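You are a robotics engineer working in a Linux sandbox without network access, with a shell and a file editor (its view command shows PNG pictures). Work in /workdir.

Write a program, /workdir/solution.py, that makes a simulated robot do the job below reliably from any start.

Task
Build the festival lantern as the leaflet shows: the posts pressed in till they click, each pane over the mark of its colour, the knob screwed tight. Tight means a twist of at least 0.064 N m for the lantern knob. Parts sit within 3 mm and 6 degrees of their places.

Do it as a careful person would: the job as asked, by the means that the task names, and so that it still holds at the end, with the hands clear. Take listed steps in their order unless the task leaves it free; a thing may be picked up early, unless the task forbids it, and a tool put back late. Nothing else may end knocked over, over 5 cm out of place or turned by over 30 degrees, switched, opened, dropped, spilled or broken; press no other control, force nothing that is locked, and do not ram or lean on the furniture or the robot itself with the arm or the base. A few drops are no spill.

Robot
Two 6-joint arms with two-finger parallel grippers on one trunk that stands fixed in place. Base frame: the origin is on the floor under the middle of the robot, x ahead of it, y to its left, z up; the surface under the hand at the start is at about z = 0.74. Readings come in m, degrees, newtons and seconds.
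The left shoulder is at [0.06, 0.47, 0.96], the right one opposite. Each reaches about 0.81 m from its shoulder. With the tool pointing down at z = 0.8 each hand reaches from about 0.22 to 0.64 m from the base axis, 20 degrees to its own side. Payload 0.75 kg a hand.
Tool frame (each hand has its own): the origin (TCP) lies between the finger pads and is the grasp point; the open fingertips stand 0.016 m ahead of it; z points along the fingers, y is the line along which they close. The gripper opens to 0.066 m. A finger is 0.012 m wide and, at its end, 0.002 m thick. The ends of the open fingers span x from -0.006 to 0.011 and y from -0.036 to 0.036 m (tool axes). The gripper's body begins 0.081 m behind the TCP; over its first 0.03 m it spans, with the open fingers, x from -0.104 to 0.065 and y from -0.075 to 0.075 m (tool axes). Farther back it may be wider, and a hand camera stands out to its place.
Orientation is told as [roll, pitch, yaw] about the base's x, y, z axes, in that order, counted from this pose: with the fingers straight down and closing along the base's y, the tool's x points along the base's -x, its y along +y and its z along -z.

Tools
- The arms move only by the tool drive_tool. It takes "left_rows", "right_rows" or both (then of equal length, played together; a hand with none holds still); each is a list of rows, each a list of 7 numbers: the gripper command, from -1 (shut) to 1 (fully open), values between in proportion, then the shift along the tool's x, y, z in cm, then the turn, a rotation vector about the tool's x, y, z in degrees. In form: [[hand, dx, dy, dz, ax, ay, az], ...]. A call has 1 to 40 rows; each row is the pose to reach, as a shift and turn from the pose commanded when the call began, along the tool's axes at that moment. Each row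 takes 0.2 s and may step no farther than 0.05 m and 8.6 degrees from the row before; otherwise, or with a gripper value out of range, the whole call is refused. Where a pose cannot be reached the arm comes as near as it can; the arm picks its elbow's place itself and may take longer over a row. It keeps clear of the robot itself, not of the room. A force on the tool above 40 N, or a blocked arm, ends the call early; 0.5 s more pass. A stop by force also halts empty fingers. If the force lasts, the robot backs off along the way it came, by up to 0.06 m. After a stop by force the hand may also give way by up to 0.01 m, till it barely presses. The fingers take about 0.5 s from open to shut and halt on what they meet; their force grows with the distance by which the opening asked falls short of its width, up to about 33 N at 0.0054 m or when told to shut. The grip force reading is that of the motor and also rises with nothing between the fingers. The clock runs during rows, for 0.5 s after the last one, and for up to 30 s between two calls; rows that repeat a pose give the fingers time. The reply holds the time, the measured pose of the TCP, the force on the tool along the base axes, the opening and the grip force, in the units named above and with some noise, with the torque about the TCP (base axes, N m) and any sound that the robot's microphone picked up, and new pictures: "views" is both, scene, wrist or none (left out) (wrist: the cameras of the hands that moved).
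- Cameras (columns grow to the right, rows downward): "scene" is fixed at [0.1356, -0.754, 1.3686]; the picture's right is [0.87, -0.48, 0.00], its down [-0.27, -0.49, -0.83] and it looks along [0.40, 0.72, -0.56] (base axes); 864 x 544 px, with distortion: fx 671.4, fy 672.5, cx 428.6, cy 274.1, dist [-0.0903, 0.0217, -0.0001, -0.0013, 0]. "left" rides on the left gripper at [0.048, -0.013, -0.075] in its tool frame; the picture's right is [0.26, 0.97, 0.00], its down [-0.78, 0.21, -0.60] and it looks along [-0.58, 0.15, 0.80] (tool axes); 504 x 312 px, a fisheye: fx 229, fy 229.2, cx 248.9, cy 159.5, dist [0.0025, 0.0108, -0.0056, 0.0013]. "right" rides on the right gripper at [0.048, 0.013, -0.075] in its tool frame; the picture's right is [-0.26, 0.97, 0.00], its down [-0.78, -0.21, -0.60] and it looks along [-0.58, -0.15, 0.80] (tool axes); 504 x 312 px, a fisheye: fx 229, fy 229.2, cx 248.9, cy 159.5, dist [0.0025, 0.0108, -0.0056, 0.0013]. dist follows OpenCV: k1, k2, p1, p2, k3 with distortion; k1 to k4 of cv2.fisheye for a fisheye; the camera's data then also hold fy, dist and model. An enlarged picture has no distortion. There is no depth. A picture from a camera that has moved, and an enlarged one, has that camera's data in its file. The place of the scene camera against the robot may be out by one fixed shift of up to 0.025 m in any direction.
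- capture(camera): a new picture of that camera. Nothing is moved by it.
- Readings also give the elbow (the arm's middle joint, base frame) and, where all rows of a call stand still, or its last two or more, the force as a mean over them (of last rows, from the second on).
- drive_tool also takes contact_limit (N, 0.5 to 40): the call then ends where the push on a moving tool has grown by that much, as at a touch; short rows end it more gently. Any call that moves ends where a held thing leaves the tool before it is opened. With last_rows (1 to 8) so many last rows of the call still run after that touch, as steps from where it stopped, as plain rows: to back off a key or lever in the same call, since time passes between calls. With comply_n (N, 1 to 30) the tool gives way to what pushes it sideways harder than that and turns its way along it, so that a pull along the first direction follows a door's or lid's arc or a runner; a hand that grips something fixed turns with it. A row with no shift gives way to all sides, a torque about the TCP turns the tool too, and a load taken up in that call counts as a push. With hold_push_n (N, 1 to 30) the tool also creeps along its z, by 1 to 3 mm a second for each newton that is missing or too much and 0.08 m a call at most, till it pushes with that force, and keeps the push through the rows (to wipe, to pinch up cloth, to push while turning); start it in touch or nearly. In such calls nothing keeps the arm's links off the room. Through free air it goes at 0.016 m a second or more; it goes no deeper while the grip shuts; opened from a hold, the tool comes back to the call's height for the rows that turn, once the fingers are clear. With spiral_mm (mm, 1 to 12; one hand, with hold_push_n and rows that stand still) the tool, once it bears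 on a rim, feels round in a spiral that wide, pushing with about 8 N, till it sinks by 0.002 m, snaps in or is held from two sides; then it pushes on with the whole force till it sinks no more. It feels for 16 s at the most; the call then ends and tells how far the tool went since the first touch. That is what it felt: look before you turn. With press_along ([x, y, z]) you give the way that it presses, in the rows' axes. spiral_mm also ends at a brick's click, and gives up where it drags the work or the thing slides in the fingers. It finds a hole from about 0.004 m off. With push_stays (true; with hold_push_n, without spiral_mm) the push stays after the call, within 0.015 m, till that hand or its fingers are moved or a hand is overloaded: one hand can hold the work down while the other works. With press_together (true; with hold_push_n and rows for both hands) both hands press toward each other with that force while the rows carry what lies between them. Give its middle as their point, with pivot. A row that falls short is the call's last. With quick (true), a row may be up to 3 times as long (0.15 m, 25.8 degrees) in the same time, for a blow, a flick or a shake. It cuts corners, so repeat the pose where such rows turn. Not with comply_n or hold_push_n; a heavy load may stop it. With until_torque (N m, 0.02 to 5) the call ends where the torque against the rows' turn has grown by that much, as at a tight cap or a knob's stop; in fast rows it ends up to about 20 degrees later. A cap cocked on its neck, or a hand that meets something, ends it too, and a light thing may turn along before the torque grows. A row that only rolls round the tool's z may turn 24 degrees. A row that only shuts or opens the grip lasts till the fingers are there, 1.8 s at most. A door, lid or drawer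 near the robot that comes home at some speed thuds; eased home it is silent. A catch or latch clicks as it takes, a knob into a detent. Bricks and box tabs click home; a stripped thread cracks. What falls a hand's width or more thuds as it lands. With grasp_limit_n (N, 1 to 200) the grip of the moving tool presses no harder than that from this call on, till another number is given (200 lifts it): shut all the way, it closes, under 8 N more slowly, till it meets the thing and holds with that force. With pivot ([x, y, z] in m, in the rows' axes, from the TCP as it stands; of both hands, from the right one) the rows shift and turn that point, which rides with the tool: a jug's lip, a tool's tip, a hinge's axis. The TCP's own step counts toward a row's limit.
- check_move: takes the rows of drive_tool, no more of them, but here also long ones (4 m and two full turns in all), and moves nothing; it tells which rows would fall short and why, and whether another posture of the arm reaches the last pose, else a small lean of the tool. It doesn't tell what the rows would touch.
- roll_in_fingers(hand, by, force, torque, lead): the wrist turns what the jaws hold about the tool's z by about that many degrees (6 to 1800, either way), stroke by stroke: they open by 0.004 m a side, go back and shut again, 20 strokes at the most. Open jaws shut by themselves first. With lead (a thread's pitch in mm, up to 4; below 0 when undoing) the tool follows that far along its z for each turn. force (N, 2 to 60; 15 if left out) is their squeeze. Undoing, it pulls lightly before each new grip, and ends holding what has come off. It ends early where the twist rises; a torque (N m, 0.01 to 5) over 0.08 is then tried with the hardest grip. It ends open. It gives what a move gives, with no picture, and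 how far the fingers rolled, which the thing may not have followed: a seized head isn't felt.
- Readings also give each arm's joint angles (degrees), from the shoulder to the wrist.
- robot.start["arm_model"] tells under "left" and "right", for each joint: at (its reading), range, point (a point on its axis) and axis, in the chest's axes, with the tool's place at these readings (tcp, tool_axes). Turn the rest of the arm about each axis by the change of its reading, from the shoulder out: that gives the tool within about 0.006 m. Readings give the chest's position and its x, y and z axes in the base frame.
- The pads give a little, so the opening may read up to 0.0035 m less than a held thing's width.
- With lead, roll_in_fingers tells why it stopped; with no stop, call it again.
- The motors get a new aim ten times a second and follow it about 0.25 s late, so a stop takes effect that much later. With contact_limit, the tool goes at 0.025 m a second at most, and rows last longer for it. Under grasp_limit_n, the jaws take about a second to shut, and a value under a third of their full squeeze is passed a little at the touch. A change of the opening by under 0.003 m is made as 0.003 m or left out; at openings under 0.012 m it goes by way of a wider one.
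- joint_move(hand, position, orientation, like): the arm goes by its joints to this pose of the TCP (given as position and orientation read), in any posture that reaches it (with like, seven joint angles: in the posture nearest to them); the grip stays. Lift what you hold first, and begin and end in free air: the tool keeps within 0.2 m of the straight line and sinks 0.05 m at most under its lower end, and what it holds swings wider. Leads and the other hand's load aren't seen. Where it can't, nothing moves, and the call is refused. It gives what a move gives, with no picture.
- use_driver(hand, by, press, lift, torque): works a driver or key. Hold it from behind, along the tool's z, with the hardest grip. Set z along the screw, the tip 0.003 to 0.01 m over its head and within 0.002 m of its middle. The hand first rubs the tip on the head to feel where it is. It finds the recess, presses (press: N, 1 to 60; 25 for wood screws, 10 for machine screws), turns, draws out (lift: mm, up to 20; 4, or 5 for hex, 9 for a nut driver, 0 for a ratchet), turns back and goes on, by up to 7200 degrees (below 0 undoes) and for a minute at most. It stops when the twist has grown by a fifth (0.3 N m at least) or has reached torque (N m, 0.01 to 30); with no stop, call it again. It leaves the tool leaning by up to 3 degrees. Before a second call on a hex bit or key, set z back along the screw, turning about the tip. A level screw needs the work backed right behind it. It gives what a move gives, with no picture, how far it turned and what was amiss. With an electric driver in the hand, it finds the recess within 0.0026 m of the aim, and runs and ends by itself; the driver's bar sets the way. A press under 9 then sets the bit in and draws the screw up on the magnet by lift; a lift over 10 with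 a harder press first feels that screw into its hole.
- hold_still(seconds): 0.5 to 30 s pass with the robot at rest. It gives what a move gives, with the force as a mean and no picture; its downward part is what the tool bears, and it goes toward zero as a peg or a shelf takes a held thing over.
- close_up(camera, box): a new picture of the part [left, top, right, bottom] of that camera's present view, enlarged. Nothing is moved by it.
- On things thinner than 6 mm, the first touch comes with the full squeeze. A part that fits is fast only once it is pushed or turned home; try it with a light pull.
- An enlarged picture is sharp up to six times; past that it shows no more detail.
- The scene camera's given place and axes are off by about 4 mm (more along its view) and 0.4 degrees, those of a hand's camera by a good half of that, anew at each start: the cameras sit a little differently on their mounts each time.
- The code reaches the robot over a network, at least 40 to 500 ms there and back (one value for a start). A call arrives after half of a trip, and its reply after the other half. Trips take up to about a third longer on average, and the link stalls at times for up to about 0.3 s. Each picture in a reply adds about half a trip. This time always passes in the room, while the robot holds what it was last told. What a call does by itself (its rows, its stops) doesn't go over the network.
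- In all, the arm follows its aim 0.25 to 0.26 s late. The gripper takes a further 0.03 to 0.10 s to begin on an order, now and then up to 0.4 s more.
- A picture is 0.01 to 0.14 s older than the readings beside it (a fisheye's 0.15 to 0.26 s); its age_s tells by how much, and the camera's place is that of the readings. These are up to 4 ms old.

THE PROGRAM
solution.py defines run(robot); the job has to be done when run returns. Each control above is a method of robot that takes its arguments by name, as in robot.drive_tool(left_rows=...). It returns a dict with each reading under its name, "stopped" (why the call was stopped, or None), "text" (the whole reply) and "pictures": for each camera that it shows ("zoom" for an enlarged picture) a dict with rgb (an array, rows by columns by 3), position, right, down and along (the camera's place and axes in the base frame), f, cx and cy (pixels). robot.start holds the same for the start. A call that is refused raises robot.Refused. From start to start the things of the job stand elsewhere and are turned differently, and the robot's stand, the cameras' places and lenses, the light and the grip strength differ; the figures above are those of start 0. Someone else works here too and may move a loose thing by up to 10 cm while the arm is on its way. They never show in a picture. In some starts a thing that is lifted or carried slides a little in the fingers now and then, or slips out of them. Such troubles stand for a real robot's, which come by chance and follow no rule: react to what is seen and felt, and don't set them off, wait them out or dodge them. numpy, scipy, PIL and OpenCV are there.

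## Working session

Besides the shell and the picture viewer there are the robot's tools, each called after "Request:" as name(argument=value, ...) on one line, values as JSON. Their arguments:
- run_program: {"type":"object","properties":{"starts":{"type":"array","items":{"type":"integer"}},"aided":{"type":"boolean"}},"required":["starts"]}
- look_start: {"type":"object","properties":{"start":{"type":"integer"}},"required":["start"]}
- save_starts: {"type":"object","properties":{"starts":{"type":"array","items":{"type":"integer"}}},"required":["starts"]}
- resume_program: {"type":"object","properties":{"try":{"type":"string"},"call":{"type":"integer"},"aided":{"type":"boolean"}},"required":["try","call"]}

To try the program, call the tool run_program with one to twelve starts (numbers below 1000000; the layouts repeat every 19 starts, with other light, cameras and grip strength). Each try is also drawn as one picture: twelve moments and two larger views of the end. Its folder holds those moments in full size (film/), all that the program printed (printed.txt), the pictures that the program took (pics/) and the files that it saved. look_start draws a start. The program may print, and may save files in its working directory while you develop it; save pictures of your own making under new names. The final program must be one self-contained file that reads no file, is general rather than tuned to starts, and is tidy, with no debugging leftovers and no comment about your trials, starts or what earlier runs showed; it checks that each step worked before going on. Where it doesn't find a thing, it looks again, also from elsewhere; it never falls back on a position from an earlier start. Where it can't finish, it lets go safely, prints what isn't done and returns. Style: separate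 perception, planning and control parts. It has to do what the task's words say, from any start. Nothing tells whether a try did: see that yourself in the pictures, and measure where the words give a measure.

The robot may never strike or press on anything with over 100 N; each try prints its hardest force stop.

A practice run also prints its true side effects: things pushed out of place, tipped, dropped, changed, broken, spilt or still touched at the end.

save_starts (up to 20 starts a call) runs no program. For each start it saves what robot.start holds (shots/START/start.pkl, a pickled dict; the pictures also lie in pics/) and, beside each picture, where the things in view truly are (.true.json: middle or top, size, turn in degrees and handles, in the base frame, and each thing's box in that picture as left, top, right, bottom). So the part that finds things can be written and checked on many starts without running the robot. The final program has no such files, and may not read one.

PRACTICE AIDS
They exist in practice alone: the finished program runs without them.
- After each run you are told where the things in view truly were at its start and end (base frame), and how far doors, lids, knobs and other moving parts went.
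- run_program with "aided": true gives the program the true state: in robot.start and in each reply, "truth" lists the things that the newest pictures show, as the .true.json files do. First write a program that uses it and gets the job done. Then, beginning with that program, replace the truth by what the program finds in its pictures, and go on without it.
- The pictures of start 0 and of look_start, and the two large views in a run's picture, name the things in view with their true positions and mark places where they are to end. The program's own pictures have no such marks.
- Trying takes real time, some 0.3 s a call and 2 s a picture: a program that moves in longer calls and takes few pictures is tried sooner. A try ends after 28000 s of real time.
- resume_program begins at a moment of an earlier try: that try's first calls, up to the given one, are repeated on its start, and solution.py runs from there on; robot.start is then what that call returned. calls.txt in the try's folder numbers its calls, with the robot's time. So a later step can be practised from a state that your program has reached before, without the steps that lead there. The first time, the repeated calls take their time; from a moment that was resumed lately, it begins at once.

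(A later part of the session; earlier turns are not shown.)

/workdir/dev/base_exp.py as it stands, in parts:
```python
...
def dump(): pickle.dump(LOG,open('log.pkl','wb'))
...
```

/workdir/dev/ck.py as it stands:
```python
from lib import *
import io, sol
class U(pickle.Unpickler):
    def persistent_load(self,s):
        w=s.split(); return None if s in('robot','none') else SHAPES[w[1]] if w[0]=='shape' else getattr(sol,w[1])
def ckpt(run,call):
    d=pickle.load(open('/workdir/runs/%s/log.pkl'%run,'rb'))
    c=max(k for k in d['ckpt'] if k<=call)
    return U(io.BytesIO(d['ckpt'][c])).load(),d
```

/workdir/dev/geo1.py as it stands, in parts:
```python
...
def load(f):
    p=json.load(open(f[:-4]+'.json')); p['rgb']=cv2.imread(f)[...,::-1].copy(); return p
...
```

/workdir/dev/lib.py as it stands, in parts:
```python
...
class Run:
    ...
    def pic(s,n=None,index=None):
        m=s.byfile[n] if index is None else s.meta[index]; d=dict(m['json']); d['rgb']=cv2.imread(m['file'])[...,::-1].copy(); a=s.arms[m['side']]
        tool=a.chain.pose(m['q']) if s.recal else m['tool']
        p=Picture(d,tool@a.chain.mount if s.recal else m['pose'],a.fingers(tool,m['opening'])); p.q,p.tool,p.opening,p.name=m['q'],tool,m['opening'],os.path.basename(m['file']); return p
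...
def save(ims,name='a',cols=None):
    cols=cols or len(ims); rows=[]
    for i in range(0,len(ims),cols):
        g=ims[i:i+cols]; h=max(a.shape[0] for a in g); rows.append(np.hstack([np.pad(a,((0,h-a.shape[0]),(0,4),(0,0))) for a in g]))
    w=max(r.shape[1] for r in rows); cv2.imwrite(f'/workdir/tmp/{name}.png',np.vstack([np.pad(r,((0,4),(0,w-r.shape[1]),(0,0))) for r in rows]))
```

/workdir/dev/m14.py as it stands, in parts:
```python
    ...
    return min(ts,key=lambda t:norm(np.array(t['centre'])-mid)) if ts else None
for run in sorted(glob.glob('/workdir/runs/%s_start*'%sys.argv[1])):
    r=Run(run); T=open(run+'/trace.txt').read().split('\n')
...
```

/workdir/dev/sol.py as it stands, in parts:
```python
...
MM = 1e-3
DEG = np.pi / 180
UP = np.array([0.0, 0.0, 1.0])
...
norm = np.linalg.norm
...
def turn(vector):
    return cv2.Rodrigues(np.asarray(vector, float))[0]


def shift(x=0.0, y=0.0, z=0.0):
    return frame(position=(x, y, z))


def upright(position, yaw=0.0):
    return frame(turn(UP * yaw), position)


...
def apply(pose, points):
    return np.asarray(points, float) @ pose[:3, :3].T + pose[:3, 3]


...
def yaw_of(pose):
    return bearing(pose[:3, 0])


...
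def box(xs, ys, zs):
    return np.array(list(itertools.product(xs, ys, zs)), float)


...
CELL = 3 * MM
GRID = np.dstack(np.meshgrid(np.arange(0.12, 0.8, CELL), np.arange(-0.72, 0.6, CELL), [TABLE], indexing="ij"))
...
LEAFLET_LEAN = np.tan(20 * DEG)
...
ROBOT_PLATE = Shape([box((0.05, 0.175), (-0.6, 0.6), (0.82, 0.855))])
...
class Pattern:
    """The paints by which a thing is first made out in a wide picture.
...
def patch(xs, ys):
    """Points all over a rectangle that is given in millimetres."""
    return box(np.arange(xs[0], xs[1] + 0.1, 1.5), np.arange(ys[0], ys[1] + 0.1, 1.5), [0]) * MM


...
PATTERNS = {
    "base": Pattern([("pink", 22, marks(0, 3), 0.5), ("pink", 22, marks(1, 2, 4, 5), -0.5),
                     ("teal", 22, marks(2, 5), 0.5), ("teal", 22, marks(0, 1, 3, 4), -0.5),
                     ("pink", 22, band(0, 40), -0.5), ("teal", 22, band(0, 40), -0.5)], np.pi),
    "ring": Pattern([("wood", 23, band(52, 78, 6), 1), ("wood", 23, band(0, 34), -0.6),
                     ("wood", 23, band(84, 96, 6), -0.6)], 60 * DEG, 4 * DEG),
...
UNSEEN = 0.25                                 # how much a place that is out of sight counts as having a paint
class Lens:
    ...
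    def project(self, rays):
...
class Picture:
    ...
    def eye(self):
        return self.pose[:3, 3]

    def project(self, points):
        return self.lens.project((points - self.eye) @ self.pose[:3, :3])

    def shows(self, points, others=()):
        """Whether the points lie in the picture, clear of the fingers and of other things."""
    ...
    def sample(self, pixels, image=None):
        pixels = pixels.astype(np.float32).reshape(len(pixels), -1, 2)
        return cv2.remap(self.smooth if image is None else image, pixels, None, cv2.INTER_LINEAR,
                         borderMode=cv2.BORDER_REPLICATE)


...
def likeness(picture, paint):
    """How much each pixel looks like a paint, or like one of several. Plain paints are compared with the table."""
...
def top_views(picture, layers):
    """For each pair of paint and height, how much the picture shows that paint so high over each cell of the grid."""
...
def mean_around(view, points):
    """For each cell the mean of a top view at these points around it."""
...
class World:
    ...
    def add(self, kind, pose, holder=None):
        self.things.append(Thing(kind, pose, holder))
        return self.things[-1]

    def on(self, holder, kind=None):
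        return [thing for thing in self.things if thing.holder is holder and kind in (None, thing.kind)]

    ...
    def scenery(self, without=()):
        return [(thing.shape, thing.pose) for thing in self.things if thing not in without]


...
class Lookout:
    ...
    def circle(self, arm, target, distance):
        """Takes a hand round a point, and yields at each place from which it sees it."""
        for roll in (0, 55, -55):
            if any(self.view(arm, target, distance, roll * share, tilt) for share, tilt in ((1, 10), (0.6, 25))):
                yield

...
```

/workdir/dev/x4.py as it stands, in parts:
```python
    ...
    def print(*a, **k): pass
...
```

```bash
cd /workdir/dev; cat lib.py; cat t_leaf4.py; grep -n "^def spot" -B32 -A36 src/c_vision.py; grep -n "^def paints\|^PAINTS\|\"wax\"" -A6 src/c_vision.py | head -60
```

```text
import pickle,json,glob,os,sys,time
from sol import *
np.set_printoptions(suppress=True,precision=2,linewidth=200)
class Fake: pass
class Run:
    def __init__(s,folder,recal=False):
        s.folder=folder if os.path.isdir(folder) else '/workdir/runs/'+folder
        d=pickle.load(open(s.folder+'/log.pkl','rb')); s.log,s.meta,s.moves,s.notes,s.fits=d['log'],d['pics'],d['moves'],d['notes'],d.get('fits')
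        s.files=[f for f in sorted(glob.glob(s.folder+'/pics/*.png'),key=lambda f:int(os.path.basename(f).split('_')[0])) if not os.path.basename(f).startswith('000_')]
        st=dict(s.log[0][2])
        if 'arm_model' not in st or 'left' not in st['pictures'] or 'right' not in st['pictures']: st=pickle.load(open('/workdir/shots/%d/start.pkl'%(int(s.folder.split('start')[-1].split('_')[0])%19),'rb'))
        for c in st['pictures']: st['pictures'][c]['rgb']=np.zeros((312,504,3))
        r=Fake(); r.start=st; s.arms={k:Arm(r,k) for k in ('left','right')}
        s.recal=recal
        for n in s.notes:
            if isinstance(n[0],str) and n[0]=='cal':
                for k,(o,m) in n[1].items(): s.arms[k].chain.offsets,s.arms[k].chain.mount=o,m
        s.byfile={}
        js=[json.load(open(f[:-4]+'.json')) for f in s.files]; j=0
        for m in s.meta:
            for k in range(j,len(js)):
                if abs(js[k]['f']-m['f'])<1e-6 and abs(js[k]['cx']-m['cx'])<1e-6 and norm(np.array(js[k]['position'])-m['position'])<1e-6:
                    m['file']=s.files[k]; m['json']=js[k]; j=k+1; s.byfile[int(os.path.basename(s.files[k]).split('_')[0])]=m; break
    def pic(s,n=None,index=None):
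        m=s.byfile[n] if index is None else s.meta[index]; d=dict(m['json']); d['rgb']=cv2.imread(m['file'])[...,::-1].copy(); a=s.arms[m['side']]
        tool=a.chain.pose(m['q']) if s.recal else m['tool']
        p=Picture(d,tool@a.chain.mount if s.recal else m['pose'],a.fingers(tool,m['opening'])); p.q,p.tool,p.opening,p.name=m['q'],tool,m['opening'],os.path.basename(m['file']); return p
def ray(p,uv):
    m=(np.array(uv,float)-p.lens.centre)/p.lens.focal
    if p.lens.fisheye is not None:
        m=least_squares(lambda a:p.lens.project(np.r_[unit(a)*np.sin(norm(a)),np.cos(norm(a))])-uv,m).x
        return p.pose[:3,:3]@np.r_[unit(m)*np.sin(norm(m)),np.cos(norm(m))]
    return unit(p.pose[:3,:3]@np.r_[m,1])
def on_z(p,uv,z):
    d=ray(p,uv); return p.eye+d*(z-p.eye[2])/d[2]
def tri(obs):
    A=0;b=0
    for p,uv in obs:
        d=ray(p,uv); M=np.eye(3)-np.outer(d,d); A=A+M; b=b+M@p.eye
    x=np.linalg.solve(A,b); return x,[round(norm(np.cross(x-p.eye,ray(p,uv)))*1e3,2) for p,uv in obs]
def ortho(p,o,ex,ey,xr,yr,px,grid=5):
    xs=np.arange(xr[0],xr[1],1/px); ys=np.arange(yr[1],yr[0],-1/px); X,Y=np.meshgrid(xs,ys)
    P=np.array(o)+X[...,None]*1e-3*np.array(ex)+Y[...,None]*1e-3*np.array(ey)
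    im=cv2.remap(p.rgb,p.project(P).astype('f4'),None,cv2.INTER_CUBIC).clip(0,255).astype('u1')[...,::-1].copy()
    if grid:
        ov=im.copy()
        for x in range(int(np.ceil(xr[0]/grid))*grid,int(xr[1])+1,grid): u=int(round((x-xr[0])*px)); cv2.line(ov,(u,0),(u,len(ys)),(255,255,255)); cv2.putText(im,str(x),(u+2,12),0,.4,(0,255,255)); cv2.putText(ov,str(x),(u+2,12),0,.4,(0,255,255))
        for y in range(int(np.ceil(yr[0]/grid))*grid,int(yr[1])+1,grid): v=int(round((yr[1]-y)*px)); cv2.line(ov,(0,v),(len(xs),v),(255,255,255)); cv2.putText(im,str(y),(2,v-2),0,.4,(0,255,255)); cv2.putText(ov,str(y),(2,v-2),0,.4,(0,255,255))
        im=cv2.addWeighted(im,.7,ov,.3,0)
    return im
def side(p,o,xr,yr,px,grid=5):
    d=unit((np.array(o)-p.eye)*[1,1,0]); return ortho(p,o,np.cross(d,UP),UP,xr,yr,px,grid)
def draw(p,items,scale=1.,others=(),bright=1.):
    im=cv2.resize((p.rgb*bright).clip(0,255)[...,::-1].astype('u1'),None,fx=scale,fy=scale,interpolation=cv2.INTER_CUBIC)
    for k,(sh,T) in enumerate(items):
        pts=apply(T,sh.edges(apply(inv(T),p.eye))[0]); ok=p.shows(pts,others)
        for u in p.project(pts[ok]): cv2.circle(im,tuple(int(round(v)) for v in ((u+.5)*scale-.5)*8),6,[(0,255,0),(255,255,0),(0,255,255)][k%3],-1,cv2.LINE_AA,3)
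    cv2.putText(im,getattr(p,'name',''),(3,14),0,.5,(0,255,0),1)
    return im
def save(ims,name='a',cols=None):
    cols=cols or len(ims); rows=[]
    for i in range(0,len(ims),cols):
        g=ims[i:i+cols]; h=max(a.shape[0] for a in g); rows.append(np.hstack([np.pad(a,((0,h-a.shape[0]),(0,4),(0,0))) for a in g]))
    w=max(r.shape[1] for r in rows); cv2.imwrite(f'/workdir/tmp/{name}.png',np.vstack([np.pad(r,((0,4),(0,w-r.shape[1]),(0,0))) for r in rows]))
from ck import *
L={'151':(573,-120,0),'157':(546,-75,3),'164':(684,-75,0),'154':(573,-60,-6),'160':(624,108,12),'161':(537,-48,-3),'156':(528,30,-3),'158':(573,-180,0),'159':(531,0,0)}
for run in sys.argv[1:]:
    c=[int(l.split()[0]) for l in open('/workdir/runs/%s/trace.txt'%run) if 'CKPT' in l][1]
    job=ckpt(run,c)[0]; x,y,a=L[run[-3:]]; w=job.world; lf=w.add('leaflet',NOWHERE); out=[]
    for dx in (1000,0,-10,-20):
        lf.put(upright(((x+dx)*MM,(y+dx/2)*MM,TABLE),a*DEG)); out.append('|')
        for side,th,seat in (('right',job.candle,shift(z=-RECESS)),('left',job.posts[5],socket_pose(0))):
            keep=list(w.things); w.things=[t for t in keep if t.kind!='post' or t is job.posts[5]]
            ch=job.arms[side].chain; g=choose_grip(ch,w,th,job.base.pose@seat)
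            if g is None: out.append('NONE')
            else:
                q=ch.joints(th.pose@g); out.append('t%.0f r%.0f room%.0f'%(180-tilt_of(g)/DEG,q[5]/DEG,Clearance(w,(th.handling.width,th.handling.opening),ignore=[th])(th.pose@g)*1e3))
            w.things=keep
    print(run[-3:],' '.join(out))
250-    table = picture.sample(picture.project(TABLE_SAMPLES), tints)[picture.shows(TABLE_SAMPLES), 0]
251-    warm = table[vivid_likeness(np.exp(np.c_[table[:, 0], 0 * table[:, 0], table[:, 1]] + 5), "table") > 0.5]
252-    table = tints_of(PAINT["table"])
253-    if len(warm) > 20:
254-        table = np.median(warm[warm[:, 2] >= np.median(warm[:, 2]) - 0.15], axis=0)
255-    middle, spread = np.array(PLAIN_PAINT[paint])
256-    return np.exp(-0.5 * (((tints - table - middle) / spread) ** 2).sum(-1) ** 2 / 4).astype(np.float32)
257-
258-
259-def top_views(picture, layers):
260-    """For each pair of paint and height, how much the picture shows that paint so high over each cell of the grid."""
261-    images = {paint: likeness(picture, paint) for paint in {paint for paint, _ in layers}}
262-    views = np.full((len(layers), *GRID.shape[:2]), UNSEEN, np.float32)
263-    for height in {height for _, height in layers}:
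264-        points = GRID + UP * height
265-        shown = picture.shows(points.reshape(-1, 3), [(ROBOT_PLATE, np.eye(4))]).reshape(GRID.shape[:2])
266-        pixels = picture.project(points)
267-        for view, layer in zip(views, layers):
268-            if layer[1] == height:
269-                view[shown] = picture.sample(pixels, images[layer[0]])[shown]
270-    return views
271-
272-
273-def mean_around(view, points):
274-    """For each cell the mean of a top view at these points around it."""
275-    index = np.rint(points[:, :2] / CELL).astype(int)
276-    half = np.abs(index).max()
277-    kernel = np.zeros((2 * half + 1, 2 * half + 1), np.float32)
278-    np.add.at(kernel, tuple((index + half).T), 1 / len(points))
279-    return cv2.filter2D(view, -1, kernel, borderType=cv2.BORDER_REPLICATE)
280-
281-
282:def spot(pictures, pattern, count):
283-    """The likeliest places of a pattern in wide pictures: scores, and poses on the table."""
284-    views = sum(top_views(picture, [patch[:2] for patch in pattern.patches]) for picture in pictures) / len(pictures)
285-    best, yaws = np.full(GRID.shape[:2], -np.inf), np.zeros(GRID.shape[:2])
286-    for yaw in pattern.yaws:
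287-        score = sum(weight * mean_around(view, points @ turn(UP * yaw).T)
288-                    for view, (_, _, points, weight) in zip(views, pattern.patches))
289-        best, yaws = np.maximum(best, score), np.where(score > best, yaw, yaws)
290-    found = []
291-    for _ in range(count):
292-        cell = np.unravel_index(best.argmax(), best.shape)
293-        found.append((best[cell], upright(GRID[cell], yaws[cell])))
294-        best[norm(GRID - GRID[cell], axis=2) < 0.02] = -np.inf
295-    return found
296-
297-
298-def free_room(pictures, base):
299-    """For each cell of the grid, how far it is to the nearest place that is neither bare table nor under the base."""
300-    bare = norm(GRID - base, axis=2) < 0.095
301-    for picture in pictures:
302-        bare |= top_views(picture, [("table", 0)])[0] > 0.5
303-    bare = cv2.morphologyEx(bare.astype(np.uint8), cv2.MORPH_CLOSE, np.ones((4, 4), np.uint8))
304-    return cv2.distanceTransform(np.pad(bare, 1), cv2.DIST_L2, 5)[1:-1, 1:-1] * CELL
305-
306-
307-def pane_colour(picture, pose, others):
308-    """The colour of the pane at this pose, or None if it does not show plainly."""
309-    points = apply(pose, box(np.linspace(-0.022, 0.022, 12), [0], np.linspace(0.03, 0.1, 15)))
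310-    points = points[picture.shows(points, others)]
311-    if len(points) < 10:
312-        return None
313-    rgb = picture.sample(picture.project(points))
314-    votes = np.array([vivid_likeness(rgb, colour).mean() for colour in PANE_COLOURS])
315-    return PANE_COLOURS[votes.argmax()] if votes.max() > 0.2 + 2 * np.median(votes) else None
316-
317-
318-def looks_golden(picture, shape, pose):
```

```bash
cd /workdir/dev; cat > m81.py <<'E'
from ck import *
ims=[]
for run in ('045_start231','045_start230','045_start233'):
    R=Run(run,True); d=pickle.load(open('/workdir/runs/%s/log.pkl'%run,'rb')); c=sorted(d['ckpt'])[1]; job,_=ckpt(run,c)
    L=job.world.on(None,'leaflet')[0].pose
    ps=[R.pic(index=i) for i,m in enumerate(R.meta) if m['call']<c and 'file' in m and 'zoom' not in m['file']]
    foot=apply(L,[(0,y,0) for y in np.linspace(-.2,.2,21)])
    ps=[max([p for p in ps if s in p.name],key=lambda p:p.shows(foot).sum()) for s in ('right','left')]
    for p in ps:
        im=cv2.resize(p.rgb[...,::-1].clip(0,255).astype('u1'),None,fx=1.6,fy=1.6,interpolation=cv2.INTER_CUBIC)
        pts=[(0,y,0) for y in np.linspace(-208,208,60)]+[(z*LEAFLET_LEAN,y,z) for y in (-208,208) for z in np.linspace(0,280,40)]
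        for u in p.project(apply(L,np.array(pts)*MM)): cv2.circle(im,tuple(int(v) for v in u*1.6),1,(0,255,0),-1)
        ims.append(im)
save(ims,'leaf',2)
E
python3 m81.py
```

```text
(no output)
```

View /workdir/tmp/leaf.png

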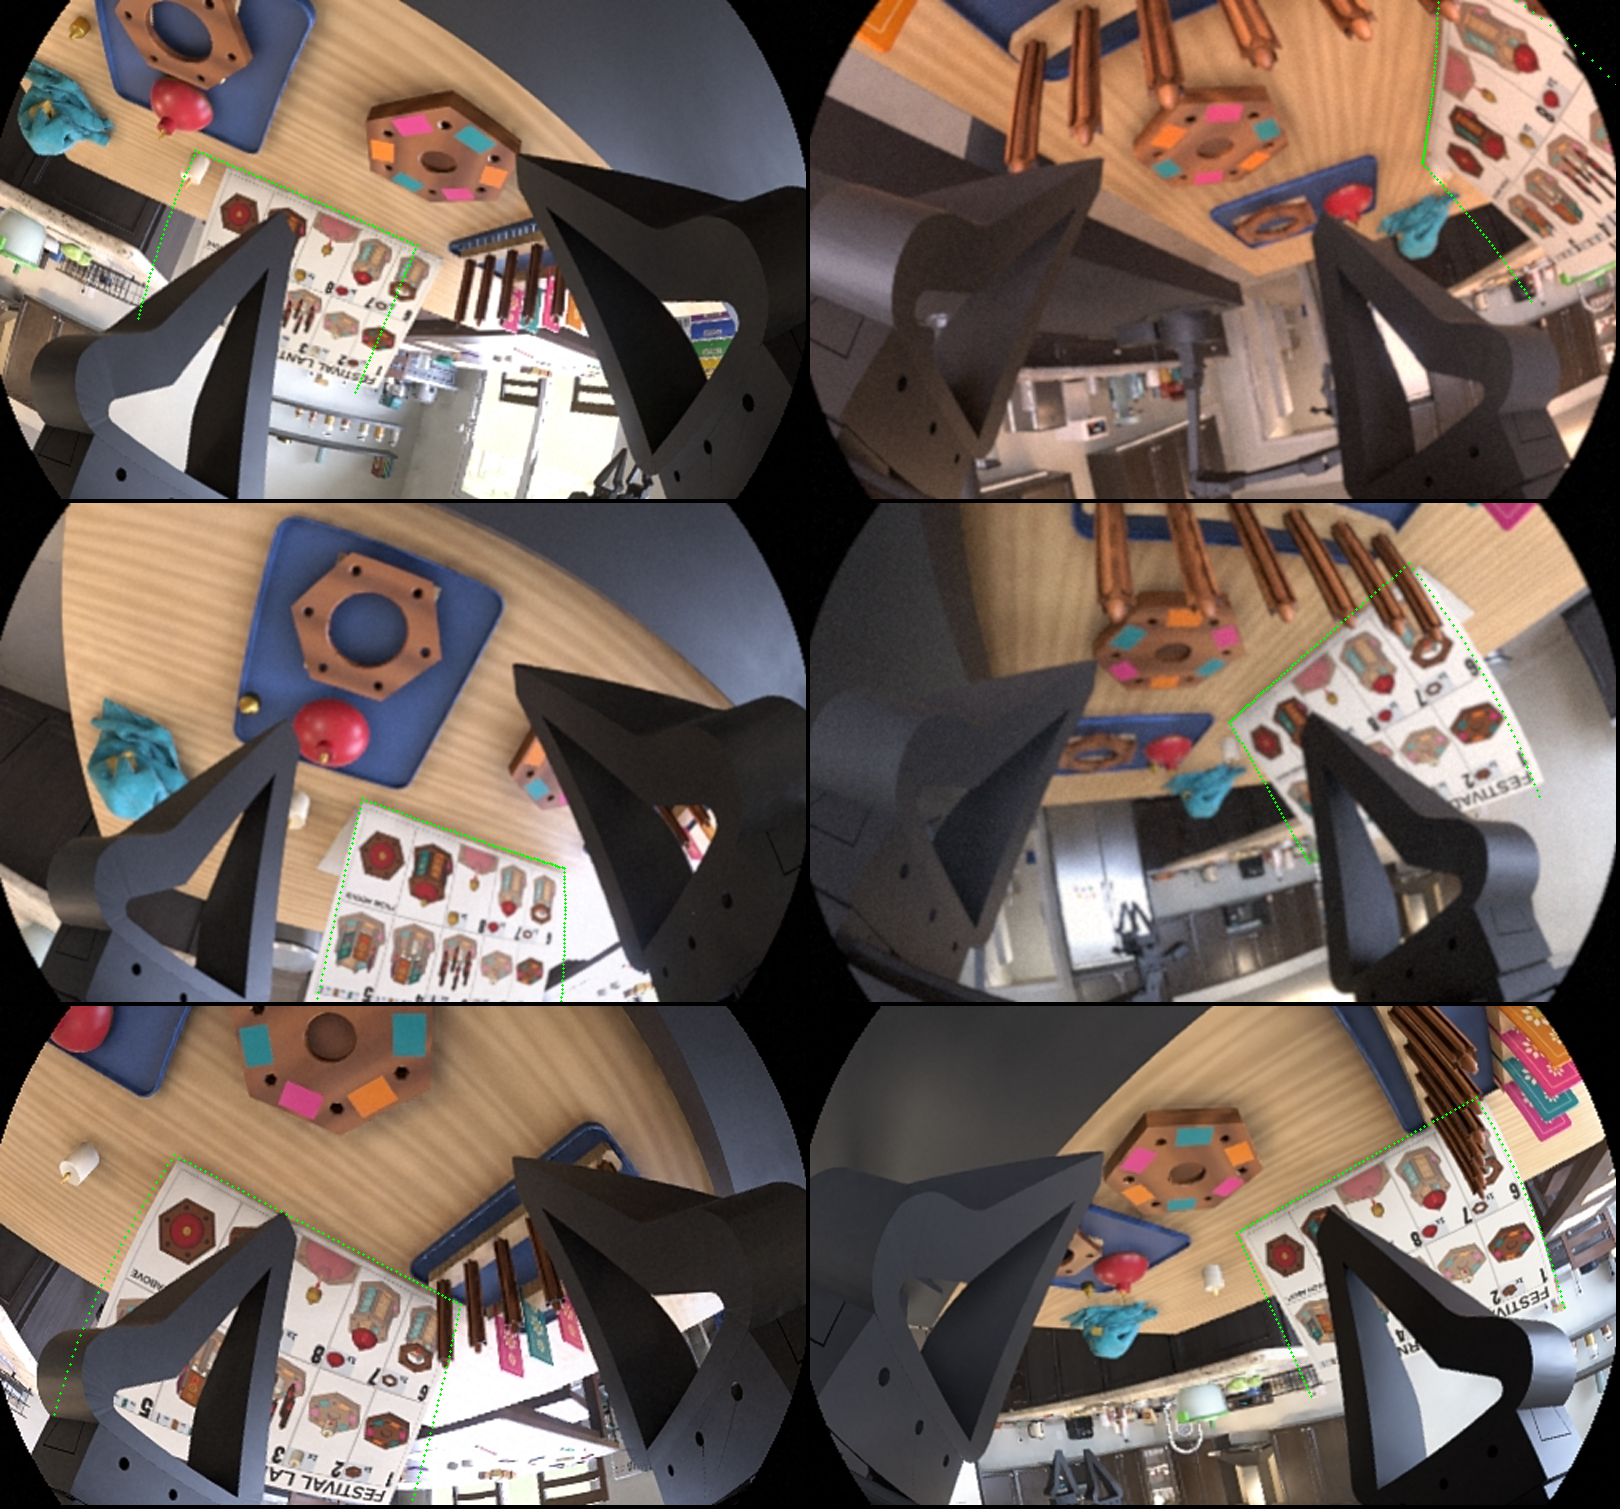

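```bash
cd /workdir/dev; sed -n 1,75p src/c_vision.py | grep -n "def shows" -A16; grep -n "^UNSEEN\|^GRID\|^CELL" src/*.py; grep -n "^class Pattern" -A22 src/b_shapes.py; grep -n "^def patch" -A6 src/b_shapes.py; sed -n 55,75p src/h_job.py; cat > m82.py <<'E'
from ck import *
import sol
def pics(run):
    R=Run(run,True); d=pickle.load(open('/workdir/runs/%s/log.pkl'%run,'rb')); c=sorted(d['ckpt'])[0]; job,_=ckpt(run,c)
    return job,[R.pic(index=i) for i,m in enumerate(R.meta) if m['call']<=c and 'file' in m and 'zoom' not in m['file']][1:]
if __name__=='__main__':
  for run in sys.argv[1:]:
    job,ps=pics(run); L=job.world.on(None,'leaflet')[0].pose; P=PATTERNS['leaflet']
    views=sum(top_views(p,[x[:2] for x in P.patches]) for p in ps)/len(ps)
    for dy in range(-15,91,15):
        T=L@shift(y=dy*MM); out=[]
        for v,(paint,h,pts,w) in zip(views,P.patches):
            ij=np.rint((apply(T,pts)[:,:2]-GRID[0,0,:2])/CELL).astype(int); ij=np.minimum(ij,np.array(v.shape)-1); out.append(w*v[tuple(ij.T)].mean())
        out=np.array(out).reshape(2,-1).sum(0); print(dy,'%.3f'%out.sum(),(out*100).round(1))
E
python3 m82.py 045_start231
```

```text
50:    def shows(self, points, others=()):
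51-        """Whether the points lie in the picture, clear of the fingers and of other things."""
52-        shown = self.lens.inside(self.project(points))
53-        for (shape, pose), margin in [(b, 1.5 * MM) for b in self.blockers] + [(o, 0.7 * MM) for o in others]:
54-            rest = np.flatnonzero(shown)
55-            if len(rest):
56-                local = inv(pose)
57-                shown[rest] = ~shape.hides(apply(local, self.eye), apply(local, points[rest]), margin)
58-        return shown
59-
60-    def sample(self, pixels, image=None):
61-        pixels = pixels.astype(np.float32).reshape(len(pixels), -1, 2)
62-        return cv2.remap(self.smooth if image is None else image, pixels, None, cv2.INTER_LINEAR,
63-                         borderMode=cv2.BORDER_REPLICATE)
64-
65-
66-class Probes:
src/b_shapes.py:6:CELL = 3 * MM
src/b_shapes.py:7:GRID = np.dstack(np.meshgrid(np.arange(0.12, 0.8, CELL), np.arange(-0.72, 0.6, CELL), [TABLE], indexing="ij"))
src/c_vision.py:6:UNSEEN = 0.25                                 # how much a place that is out of sight counts as having a paint
244:class Pattern:
245-    """The paints by which a thing is first made out in a wide picture.
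246-
247-    A patch holds a paint, a height over the table, points about the thing's middle and a weight,
248-    which is negative where the paint should not be. period is the turn after which it looks the same.
249-    """
250-
251-    def __init__(self, patches, period=0.0, step=6 * DEG):
252-        self.patches = [(paint, height * MM, points, weight) for paint, height, points, weight in patches]
253-        self.yaws = np.arange(0, max(period, step) - step / 2, step)
254-
255-
256-def patch(xs, ys):
257-    """Points all over a rectangle that is given in millimetres."""
258-    return box(np.arange(xs[0], xs[1] + 0.1, 1.5), np.arange(ys[0], ys[1] + 0.1, 1.5), [0]) * MM
259-
260-
261-def band(inner, outer, corners=48):
262-    """Points between two regular polygons with these radii in millimetres."""
263-    return np.vstack([along_path(polygon(r * MM, 0, corners), 1.5 * MM)[0] for r in np.arange(inner + 0.5, outer, 1.5)])
264-
265-
266-def border(xs, ys, inner, outer):
256:def patch(xs, ys):
257-    """Points all over a rectangle that is given in millimetres."""
258-    return box(np.arange(xs[0], xs[1] + 0.1, 1.5), np.arange(ys[0], ys[1] + 0.1, 1.5), [0]) * MM
259-
260-
261-def band(inner, outer, corners=48):
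262-    """Points between two regular polygons with these radii in millimetres."""
        self.look.find_base(right, self.base)
        self.look.calibrate(right, self.base)
        left = self.look.call("left")
        self.look.calibrate(left, self.base)
        self.look.find_rack(left, self.rack)
        self.look.read_colours(left, self.rack)
        loose = [self.tray, self.ring, self.dome, self.candle, self.knob]
        self.look.search(self.look.call("right"), loose)
        for thing in loose:
            thing.slot = thing.pose
        self.look.spot_leaflet(self.world.add("leaflet", NOWHERE))
        self.world.floor = TABLE

    def fetch_base(self):
        """Slides the base to where both arms reach it, with an orange mark toward the left arm."""
        left, right = self.arms["left"].chain, self.arms["right"].chain
        if self.place is None:
            foot = self.base.position - UP * BASE_HEIGHT
            self.place = choose_work_place(free_room(self.look.overview(), foot), foot, left, right)
        orange = [bay for bay, colour in enumerate(MARK_COLOURS) if colour == "orange"]
        self.front = self.first_bay = min(orange, key=lambda bay: abs(self.turn_to_face(bay)))
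-15 0.495 [ 8.9  5.7  4.4  2.2  1.8  4.8 -1.4 -1.4 24.4]
0 0.536 [ 9.8  6.2  5.   2.3  2.   6.4 -1.2 -1.2 24.3]
15 0.473 [10.   5.7  5.6  2.3  2.2 -0.9 -0.6 -1.3 24.3]
30 0.394 [10.1  5.2  6.2  2.4  2.4 -9.1 -0.3 -1.4 23.9]
45 0.432 [10.7  5.4  6.8  2.5  2.6 -6.4 -0.1 -1.5 23.1]
60 0.490 [11.3  6.   7.3  2.6  2.7 -1.1  0.1 -2.1 22.2]
75 0.465 [11.3  6.   7.5  2.7  2.8 -1.4 -1.3 -2.5 21.3]
90 0.409 [11.   5.8  7.6  2.9  2.9 -4.3 -2.8 -2.5 20.4]
```

```bash
cd /workdir/dev; cat > m83.py <<'E'
from m82 import *
import glob
def tv(picture,layers,others):
    images = {paint: likeness(picture, paint) for paint in {paint for paint, _ in layers}}
    views = np.full((len(layers), *GRID.shape[:2]), np.nan, np.float32)
    for height in {h for _, h in layers}:
        points = GRID + UP * height
        shown = picture.shows(points.reshape(-1, 3), others).reshape(GRID.shape[:2]); pixels = picture.project(points)
        for view, layer in zip(views, layers):
            if layer[1] == height: view[shown] = picture.sample(pixels, images[layer[0]])[shown]
    return views
runs=sorted([os.path.basename(r) for b in ('036','037','041','043','045','050') for r in glob.glob('/workdir/runs/%s_start*'%b)],key=lambda r:int(r[9:])%19)
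part=int(sys.argv[1]); P=PATTERNS['leaflet']; layers=sorted({x[:2] for x in P.patches})
for run in runs[part::2]:
    try: job,ps=pics(run)
    except Exception as e: print(run,'skip',repr(e)[:60]); continue
    lf=job.world.on(None,'leaflet')[0]; t=time.time(); o={}
    for name,others in (('plain',[(ROBOT_PLATE,np.eye(4))]),('masked',job.world.scenery([lf]))):
        s=0;n=0
        for p in ps:
            v=tv(p,layers,others); s=s+np.nan_to_num(v); n=n+~np.isnan(v)
        o[name]=(s.astype('f2'),n.astype('u1'))
    pickle.dump(dict(o=o,n=len(ps),layers=layers,L=lf.pose,things=[(t.kind,t.pose) for t in job.world.things if t is not lf]),open('/workdir/tmp/lv_%s.pkl'%run,'wb'))
print('done',time.time()-t)
E
export OMP_NUM_THREADS=1; (timeout 3000 python3 m83.py 0 > /tmp/m83_0.txt 2>&1 &) ; timeout 560 python3 m83.py 1; ls ../tmp/lv_* | wc -l; df -h /workdir | tail -1
```

```text
34
/dev/vda        252G   11G   71G  13% /
```

```bash
cd /workdir/dev; cat > m84.py <<'E'
from ck import *
import glob
def spotv(views,layers,pattern,count):
    best, yaws = np.full(GRID.shape[:2], -np.inf), np.zeros(GRID.shape[:2])
    for yaw in np.arange(-21,22,3)*DEG:
        score = sum(w * mean_around(views[layers.index((p,h))], pts @ turn(UP * yaw).T) for p,h,pts,w in pattern.patches)
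        best, yaws = np.maximum(best, score), np.where(score > best, yaw, yaws)
    found=[]
    for _ in range(count):
        cell = np.unravel_index(best.argmax(), best.shape); found.append((best[cell], upright(GRID[cell], yaws[cell]))); best[norm(GRID - GRID[cell], axis=2) < 0.02] = -np.inf
    return found
def pat(side,w):
    S=[*[(h, patch((0, 0), (-205, 205)), 0.2) for h in (10, 25, 100, 180, 260)],
       *[(h, box([0], np.r_[side,-np.array(side)], [0]) * MM, -w) for h in (25, 100, 180)],(0, patch((-20, -4), (-205, 205)), -0.4)]
    return Pattern([(paint, h, pts + (h * LEAFLET_LEAN * MM, 0, 0), s * w) for paint, s in (("wax", 1), ("table", -1)) for h, pts, w in S])
P0=PATTERNS['leaflet']; P1=pat(np.arange(213,270,3),.15); P2=pat(np.arange(213,300,3),.15)
if __name__=='__main__':
  for f in sorted(glob.glob('../tmp/lv_*'),key=lambda f:int(f[-7:-4])%19):
    d=pickle.load(open(f,'rb')); out=[]
    for name,P in (('plain',P0),('masked',P0),('plain',P1),('plain',P2)):
        s,n=d['o'][name]; v=((s.astype('f4')+UNSEEN*(d['n']-n))/d['n']).astype('f4')
        sc,T=spotv(v,d['layers'],P,1)[0]; out.append('%.2f %3.0f %4.0f %3.0f'%(sc,*T[:2,3]*1e3,yaw_of(T)/DEG))
    print('%2d'%(int(f[-7:-4])%19),f[-7:-4],' | '.join(out))
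E
timeout 570 python3 m84.py
```

```text
 0 171 0.73 681   12   0 | 0.72 681   12   0 | 0.74 681    9   0 | 0.75 681    9   0
 0 342 0.74 681   12   0 | 0.74 681   12   0 | 0.76 681   12   0 | 0.76 681   12   0
 0 228 0.71 681   12   0 | 0.71 681   12   0 | 0.73 681   12   0 | 0.73 681   12   0
 0 209 0.72 684   12  -3 | 0.72 684   12  -3 | 0.74 681   12   0 | 0.73 681   12   0
 1 229 0.60 567   33  -6 | 0.60 567   33  -6 | 0.59 573   81  -3 | 0.61 573   78  -3
 1 210 0.58 567   33  -6 | 0.58 567   33  -6 | 0.57 573   81  -3 | 0.58 573   78  -3
 2 154 0.70 573  -60  -6 | 0.70 573  -60  -6 | 0.69 573  -60  -6 | 0.69 573  -63  -6
 2 230 0.70 573  -60  -6 | 0.70 573  -60  -6 | 0.70 573  -60  -6 | 0.70 573  -63  -6
 3 231 0.54 627  -66   3 | 0.53 624  -57   0 | 0.50 627  -66   3 | 0.50 621   -3   3
 4 232 0.58 531   30  -3 | 0.58 531   30  -3 | 0.57 528   27  -3 | 0.55 528   24  -3
 4 175 0.60 528   30  -3 | 0.60 528   30  -3 | 0.59 528   27  -3 | 0.58 528   24  -3
 5 214 0.49 549 -108   3 | 0.49 549 -102   3 | 0.50 546  -72   3 | 0.49 546  -72   3
 5 233 0.53 549  -75   3 | 0.53 549  -75   3 | 0.55 549  -75   3 | 0.55 549  -75   3
 6 196 0.67 573 -177   0 | 0.66 573 -177   0 | 0.67 573 -180   0 | 0.67 573 -177   0
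 6 215 0.68 573 -180   0 | 0.68 573 -180   0 | 0.69 573 -177   0 | 0.69 573 -177   0
 7 178 0.53 531  -42  -3 | 0.53 531  -42  -3 | 0.53 531    0   0 | 0.53 531    3   0
 7 197 0.51 531  -36  -3 | 0.51 531  -36  -3 | 0.52 531    0   0 | 0.53 531    0   0
 7 235 0.50 531  -42  -3 | 0.50 531  -42  -3 | 0.50 531    3   0 | 0.50 531    3   0
 8 198 0.67 627  111  12 | 0.67 624  111  12 | 0.66 624  117  12 | 0.63 624  117  12
 8 179 0.67 624  111  12 | 0.67 624  114  12 | 0.65 624  114  12 | 0.63 624  114  12
 8 217 0.71 624  108  12 | 0.71 624  111  12 | 0.71 624  114  12 | 0.69 624  114  12
 9 199 0.53 534  -51   0 | 0.53 534  -54   0 | 0.54 534  -51   0 | 0.55 534  -54   0
 9 180 0.51 537  -45  -3 | 0.51 537  -45  -3 | 0.53 537  -48  -3 | 0.54 537  -48  -3
 9 218 0.51 537  -45  -3 | 0.51 534  -54   0 | 0.53 534  -54   0 | 0.53 534  -54   0
10 181 0.53 576   51  -3 | 0.53 576   51  -3 | 0.53 576   54  -3 | 0.53 576   54  -3
10 200 0.56 576   60  -3 | 0.56 576   60  -3 | 0.56 576   54  -3 | 0.56 576   54  -3
11 239 0.68 570 -156   9 | 0.67 570 -156   9 | 0.70 573 -165  12 | 0.71 570 -156  12
11 182 0.67 570 -156   9 | 0.67 570 -156   9 | 0.69 573 -165  12 | 0.70 573 -162  12
12 221 0.58 684  -75   0 | 0.58 684  -75   0 | 0.59 684  -75   0 | 0.60 684  -75   0
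12 183 0.62 684  -75   0 | 0.61 684  -75   0 | 0.62 684  -75   0 | 0.63 684  -75   0
13 165 0.54 627   -9   0 | 0.54 627   -9   0 | 0.56 627   -9   0 | 0.56 627   -6   0
13 184 0.53 630   -9   0 | 0.53 627  -54  -3 | 0.54 630   -9   0 | 0.54 630   -6   0
13 222 0.56 630   -9   0 | 0.56 630   -9   0 | 0.58 630   -9   0 | 0.57 630   -6   0
14 166 0.67 633  -51   0 | 0.64 633  -48   0 | 0.68 633  -51   0 | 0.68 633  -51   0
```

```bash
cd /workdir/dev; pkill -f m83.py; sed -i "s/,('masked',job.world.scenery(\[lf\])))/,)/; s/^    try: job,ps=pics(run)/    if os.path.exists('\/workdir\/tmp\/lv_%s.pkl'%run): continue\n    try: job,ps=pics(run)/" m83.py; export OMP_NUM_THREADS=1; (timeout 400 python3 m83.py 0 &  timeout 400 python3 m83.py 1; wait); cat > m85.py <<'E'
from m84 import *
from m82 import pics
P3=pat(np.arange(213,300,3),.25); ims=[]; seen=set()
for f in sorted(glob.glob('../tmp/lv_*'),key=lambda f:int(f[-7:-4])%19):
    try: d=pickle.load(open(f,'rb'))
    except Exception: continue
    out=[]; s,n=d['o']['plain']; v=((s.astype('f4')+UNSEEN*(d['n']-n))/d['n']).astype('f4'); lay=int(f[-7:-4])%19
    for P in (P2,P3):
        fs=spotv(v,d['layers'],P,8); sc,T=fs[0]; s2=max([a for a,b in fs if norm(b[:2,3]-T[:2,3])>.035]+[0])
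        out.append('%.2f m%.0f %3.0f %4.0f %3.0f'%(sc,(sc-s2)*100,*T[:2,3]*1e3,yaw_of(T)/DEG))
    print('%2d'%lay,f[-7:-4],'old %4.0f |'%(d['L'][1,3]*1e3),' | '.join(out))
    if lay not in seen and abs(d['L'][1,3]-T[1,3])>.02:
        seen.add(lay); job,ps=pics(f[10:-4]); foot=apply(T,[(0,y,0) for y in np.linspace(-.22,.22,21)]); p=max(ps,key=lambda p:p.shows(foot).sum())
        im=cv2.resize(p.rgb[...,::-1].clip(0,255).astype('u1'),None,fx=1.4,fy=1.4,interpolation=cv2.INTER_CUBIC)
        pts=[(0,y,0) for y in np.linspace(-208,208,60)]+[(z*LEAFLET_LEAN,y,z) for y in (-208,208) for z in np.linspace(0,280,40)]
        for L,c in ((d['L'],(0,0,255)),(T,(0,255,0))):
            for u in p.project(apply(L,np.array(pts)*MM)): cv2.circle(im,tuple(int(v) for v in u*1.4),1,c,-1)
        cv2.putText(im,str(lay),(5,20),0,.7,(0,255,0),2); ims.append(im)
save(ims,'leaf',2)
E
timeout 400 python3 m85.py
```

```text
done 3.2924392223358154
done 3.0977821350097656
 0 171 old   12 | 0.75 m9 681    9   0 | 0.78 m10 681   12   0
 0 342 old   12 | 0.76 m9 681   12   0 | 0.79 m11 681   12   0
 0 228 old   12 | 0.73 m8 681   12   0 | 0.76 m10 681   12   0
 0 209 old   12 | 0.73 m8 681   12   0 | 0.77 m11 681   12   0
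 1 229 old   33 | 0.61 m5 573   78  -3 | 0.61 m4 573   78  -3
 1 210 old   33 | 0.58 m4 573   78  -3 | 0.59 m3 573   78  -3
 2 154 old  -60 | 0.69 m7 573  -63  -6 | 0.70 m8 576  -57  -9
 2 230 old  -60 | 0.70 m6 573  -63  -6 | 0.72 m7 573  -63  -6
 3 231 old  -66 | 0.50 m2 621   -3   3 | 0.49 m1 621   -3   3
 4 232 old   30 | 0.55 m5 528   24  -3 | 0.56 m3 528   30  -6
 4 175 old   30 | 0.58 m4 528   24  -3 | 0.59 m3 528   30  -6
 5 214 old  -78 | 0.49 m2 546  -72   3 | 0.53 m3 546  -72   3
 5 233 old  -75 | 0.55 m4 549  -75   3 | 0.60 m5 546  -69   3
 6 196 old -177 | 0.67 m8 573 -177   0 | 0.70 m12 573 -177   0
 6 215 old -177 | 0.69 m8 573 -177   0 | 0.72 m11 573 -174   0
 7 178 old    0 | 0.53 m5 531    3   0 | 0.56 m6 531    3   0
 7 197 old    0 | 0.53 m6 531    0   0 | 0.56 m8 531    0   0
 7 235 old  -42 | 0.50 m5 531    3   0 | 0.53 m5 531    6   0
 8 198 old  111 | 0.63 m7 624  117  12 | 0.66 m7 624  117  12
 8 179 old  111 | 0.63 m7 624  114  12 | 0.64 m7 624  114  12
 8 217 old  111 | 0.69 m6 624  114  12 | 0.70 m6 624  114  12
 9 199 old  -51 | 0.55 m7 534  -54   0 | 0.58 m7 534  -48  -3
 9 180 old  -45 | 0.54 m6 537  -48  -3 | 0.57 m7 537  -48  -3
 9 218 old  -45 | 0.53 m7 534  -54   0 | 0.56 m7 537  -48  -3
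10 181 old   57 | 0.53 m4 576   54  -3 | 0.54 m5 576   54  -3
10 200 old   60 | 0.56 m4 576   54  -3 | 0.58 m5 576   54  -3
11 239 old -156 | 0.71 m10 570 -156  12 | 0.72 m12 570 -156  12
11 182 old -156 | 0.70 m8 573 -162  12 | 0.71 m9 573 -162  12
12 221 old  -75 | 0.60 m5 684  -75   0 | 0.61 m6 684  -75   0
12 183 old  -72 | 0.63 m4 684  -75   0 | 0.65 m6 684  -75   0
13 165 old   -9 | 0.56 m7 627   -6   0 | 0.58 m9 627   -6   0
13 184 old   -9 | 0.54 m6 630   -6   0 | 0.57 m8 630   -6   0
13 222 old   -9 | 0.57 m7 630   -6   0 | 0.60 m10 630   -6   0
14 166 old  -51 | 0.68 m7 633  -51   0 | 0.69 m9 633  -48   0
14 223 old  -51 | 0.69 m7 633  -48   0 | 0.71 m10 633  -48   0
14 185 old  -51 | 0.64 m7 633  -51   0 | 0.65 m9 630  -48   0
15 205 old   66 | 0.73 m6 624   69   0 | 0.76 m7 624   69   0
15 224 old   66 | 0.74 m8 624   69   0 | 0.76 m9 624   69   0
16 225 old -111 | 0.46 m6 528 -108  -3 | 0.48 m9 528 -108  -3
16 168 old -108 | 0.53 m7 531 -108  -3 | 0.57 m10 531 -108  -3
17 226 old   -9 | 0.62 m5 522  -15  -6 | 0.67 m6 522  -15  -6
17 340 old  -12 | 0.65 m4 522  -15  -6 | 0.69 m5 522  -15  -6
18 208 old -120 | 0.57 m1 573 -201   0 | 0.57 m2 573 -198  -3
18 341 old -117 | 0.57 m0 573 -195   0 | 0.57 m1 573 -207   0
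18 227 old -120 | 0.59 m0 573 -120   0 | 0.60 m0 573 -198  -3
```

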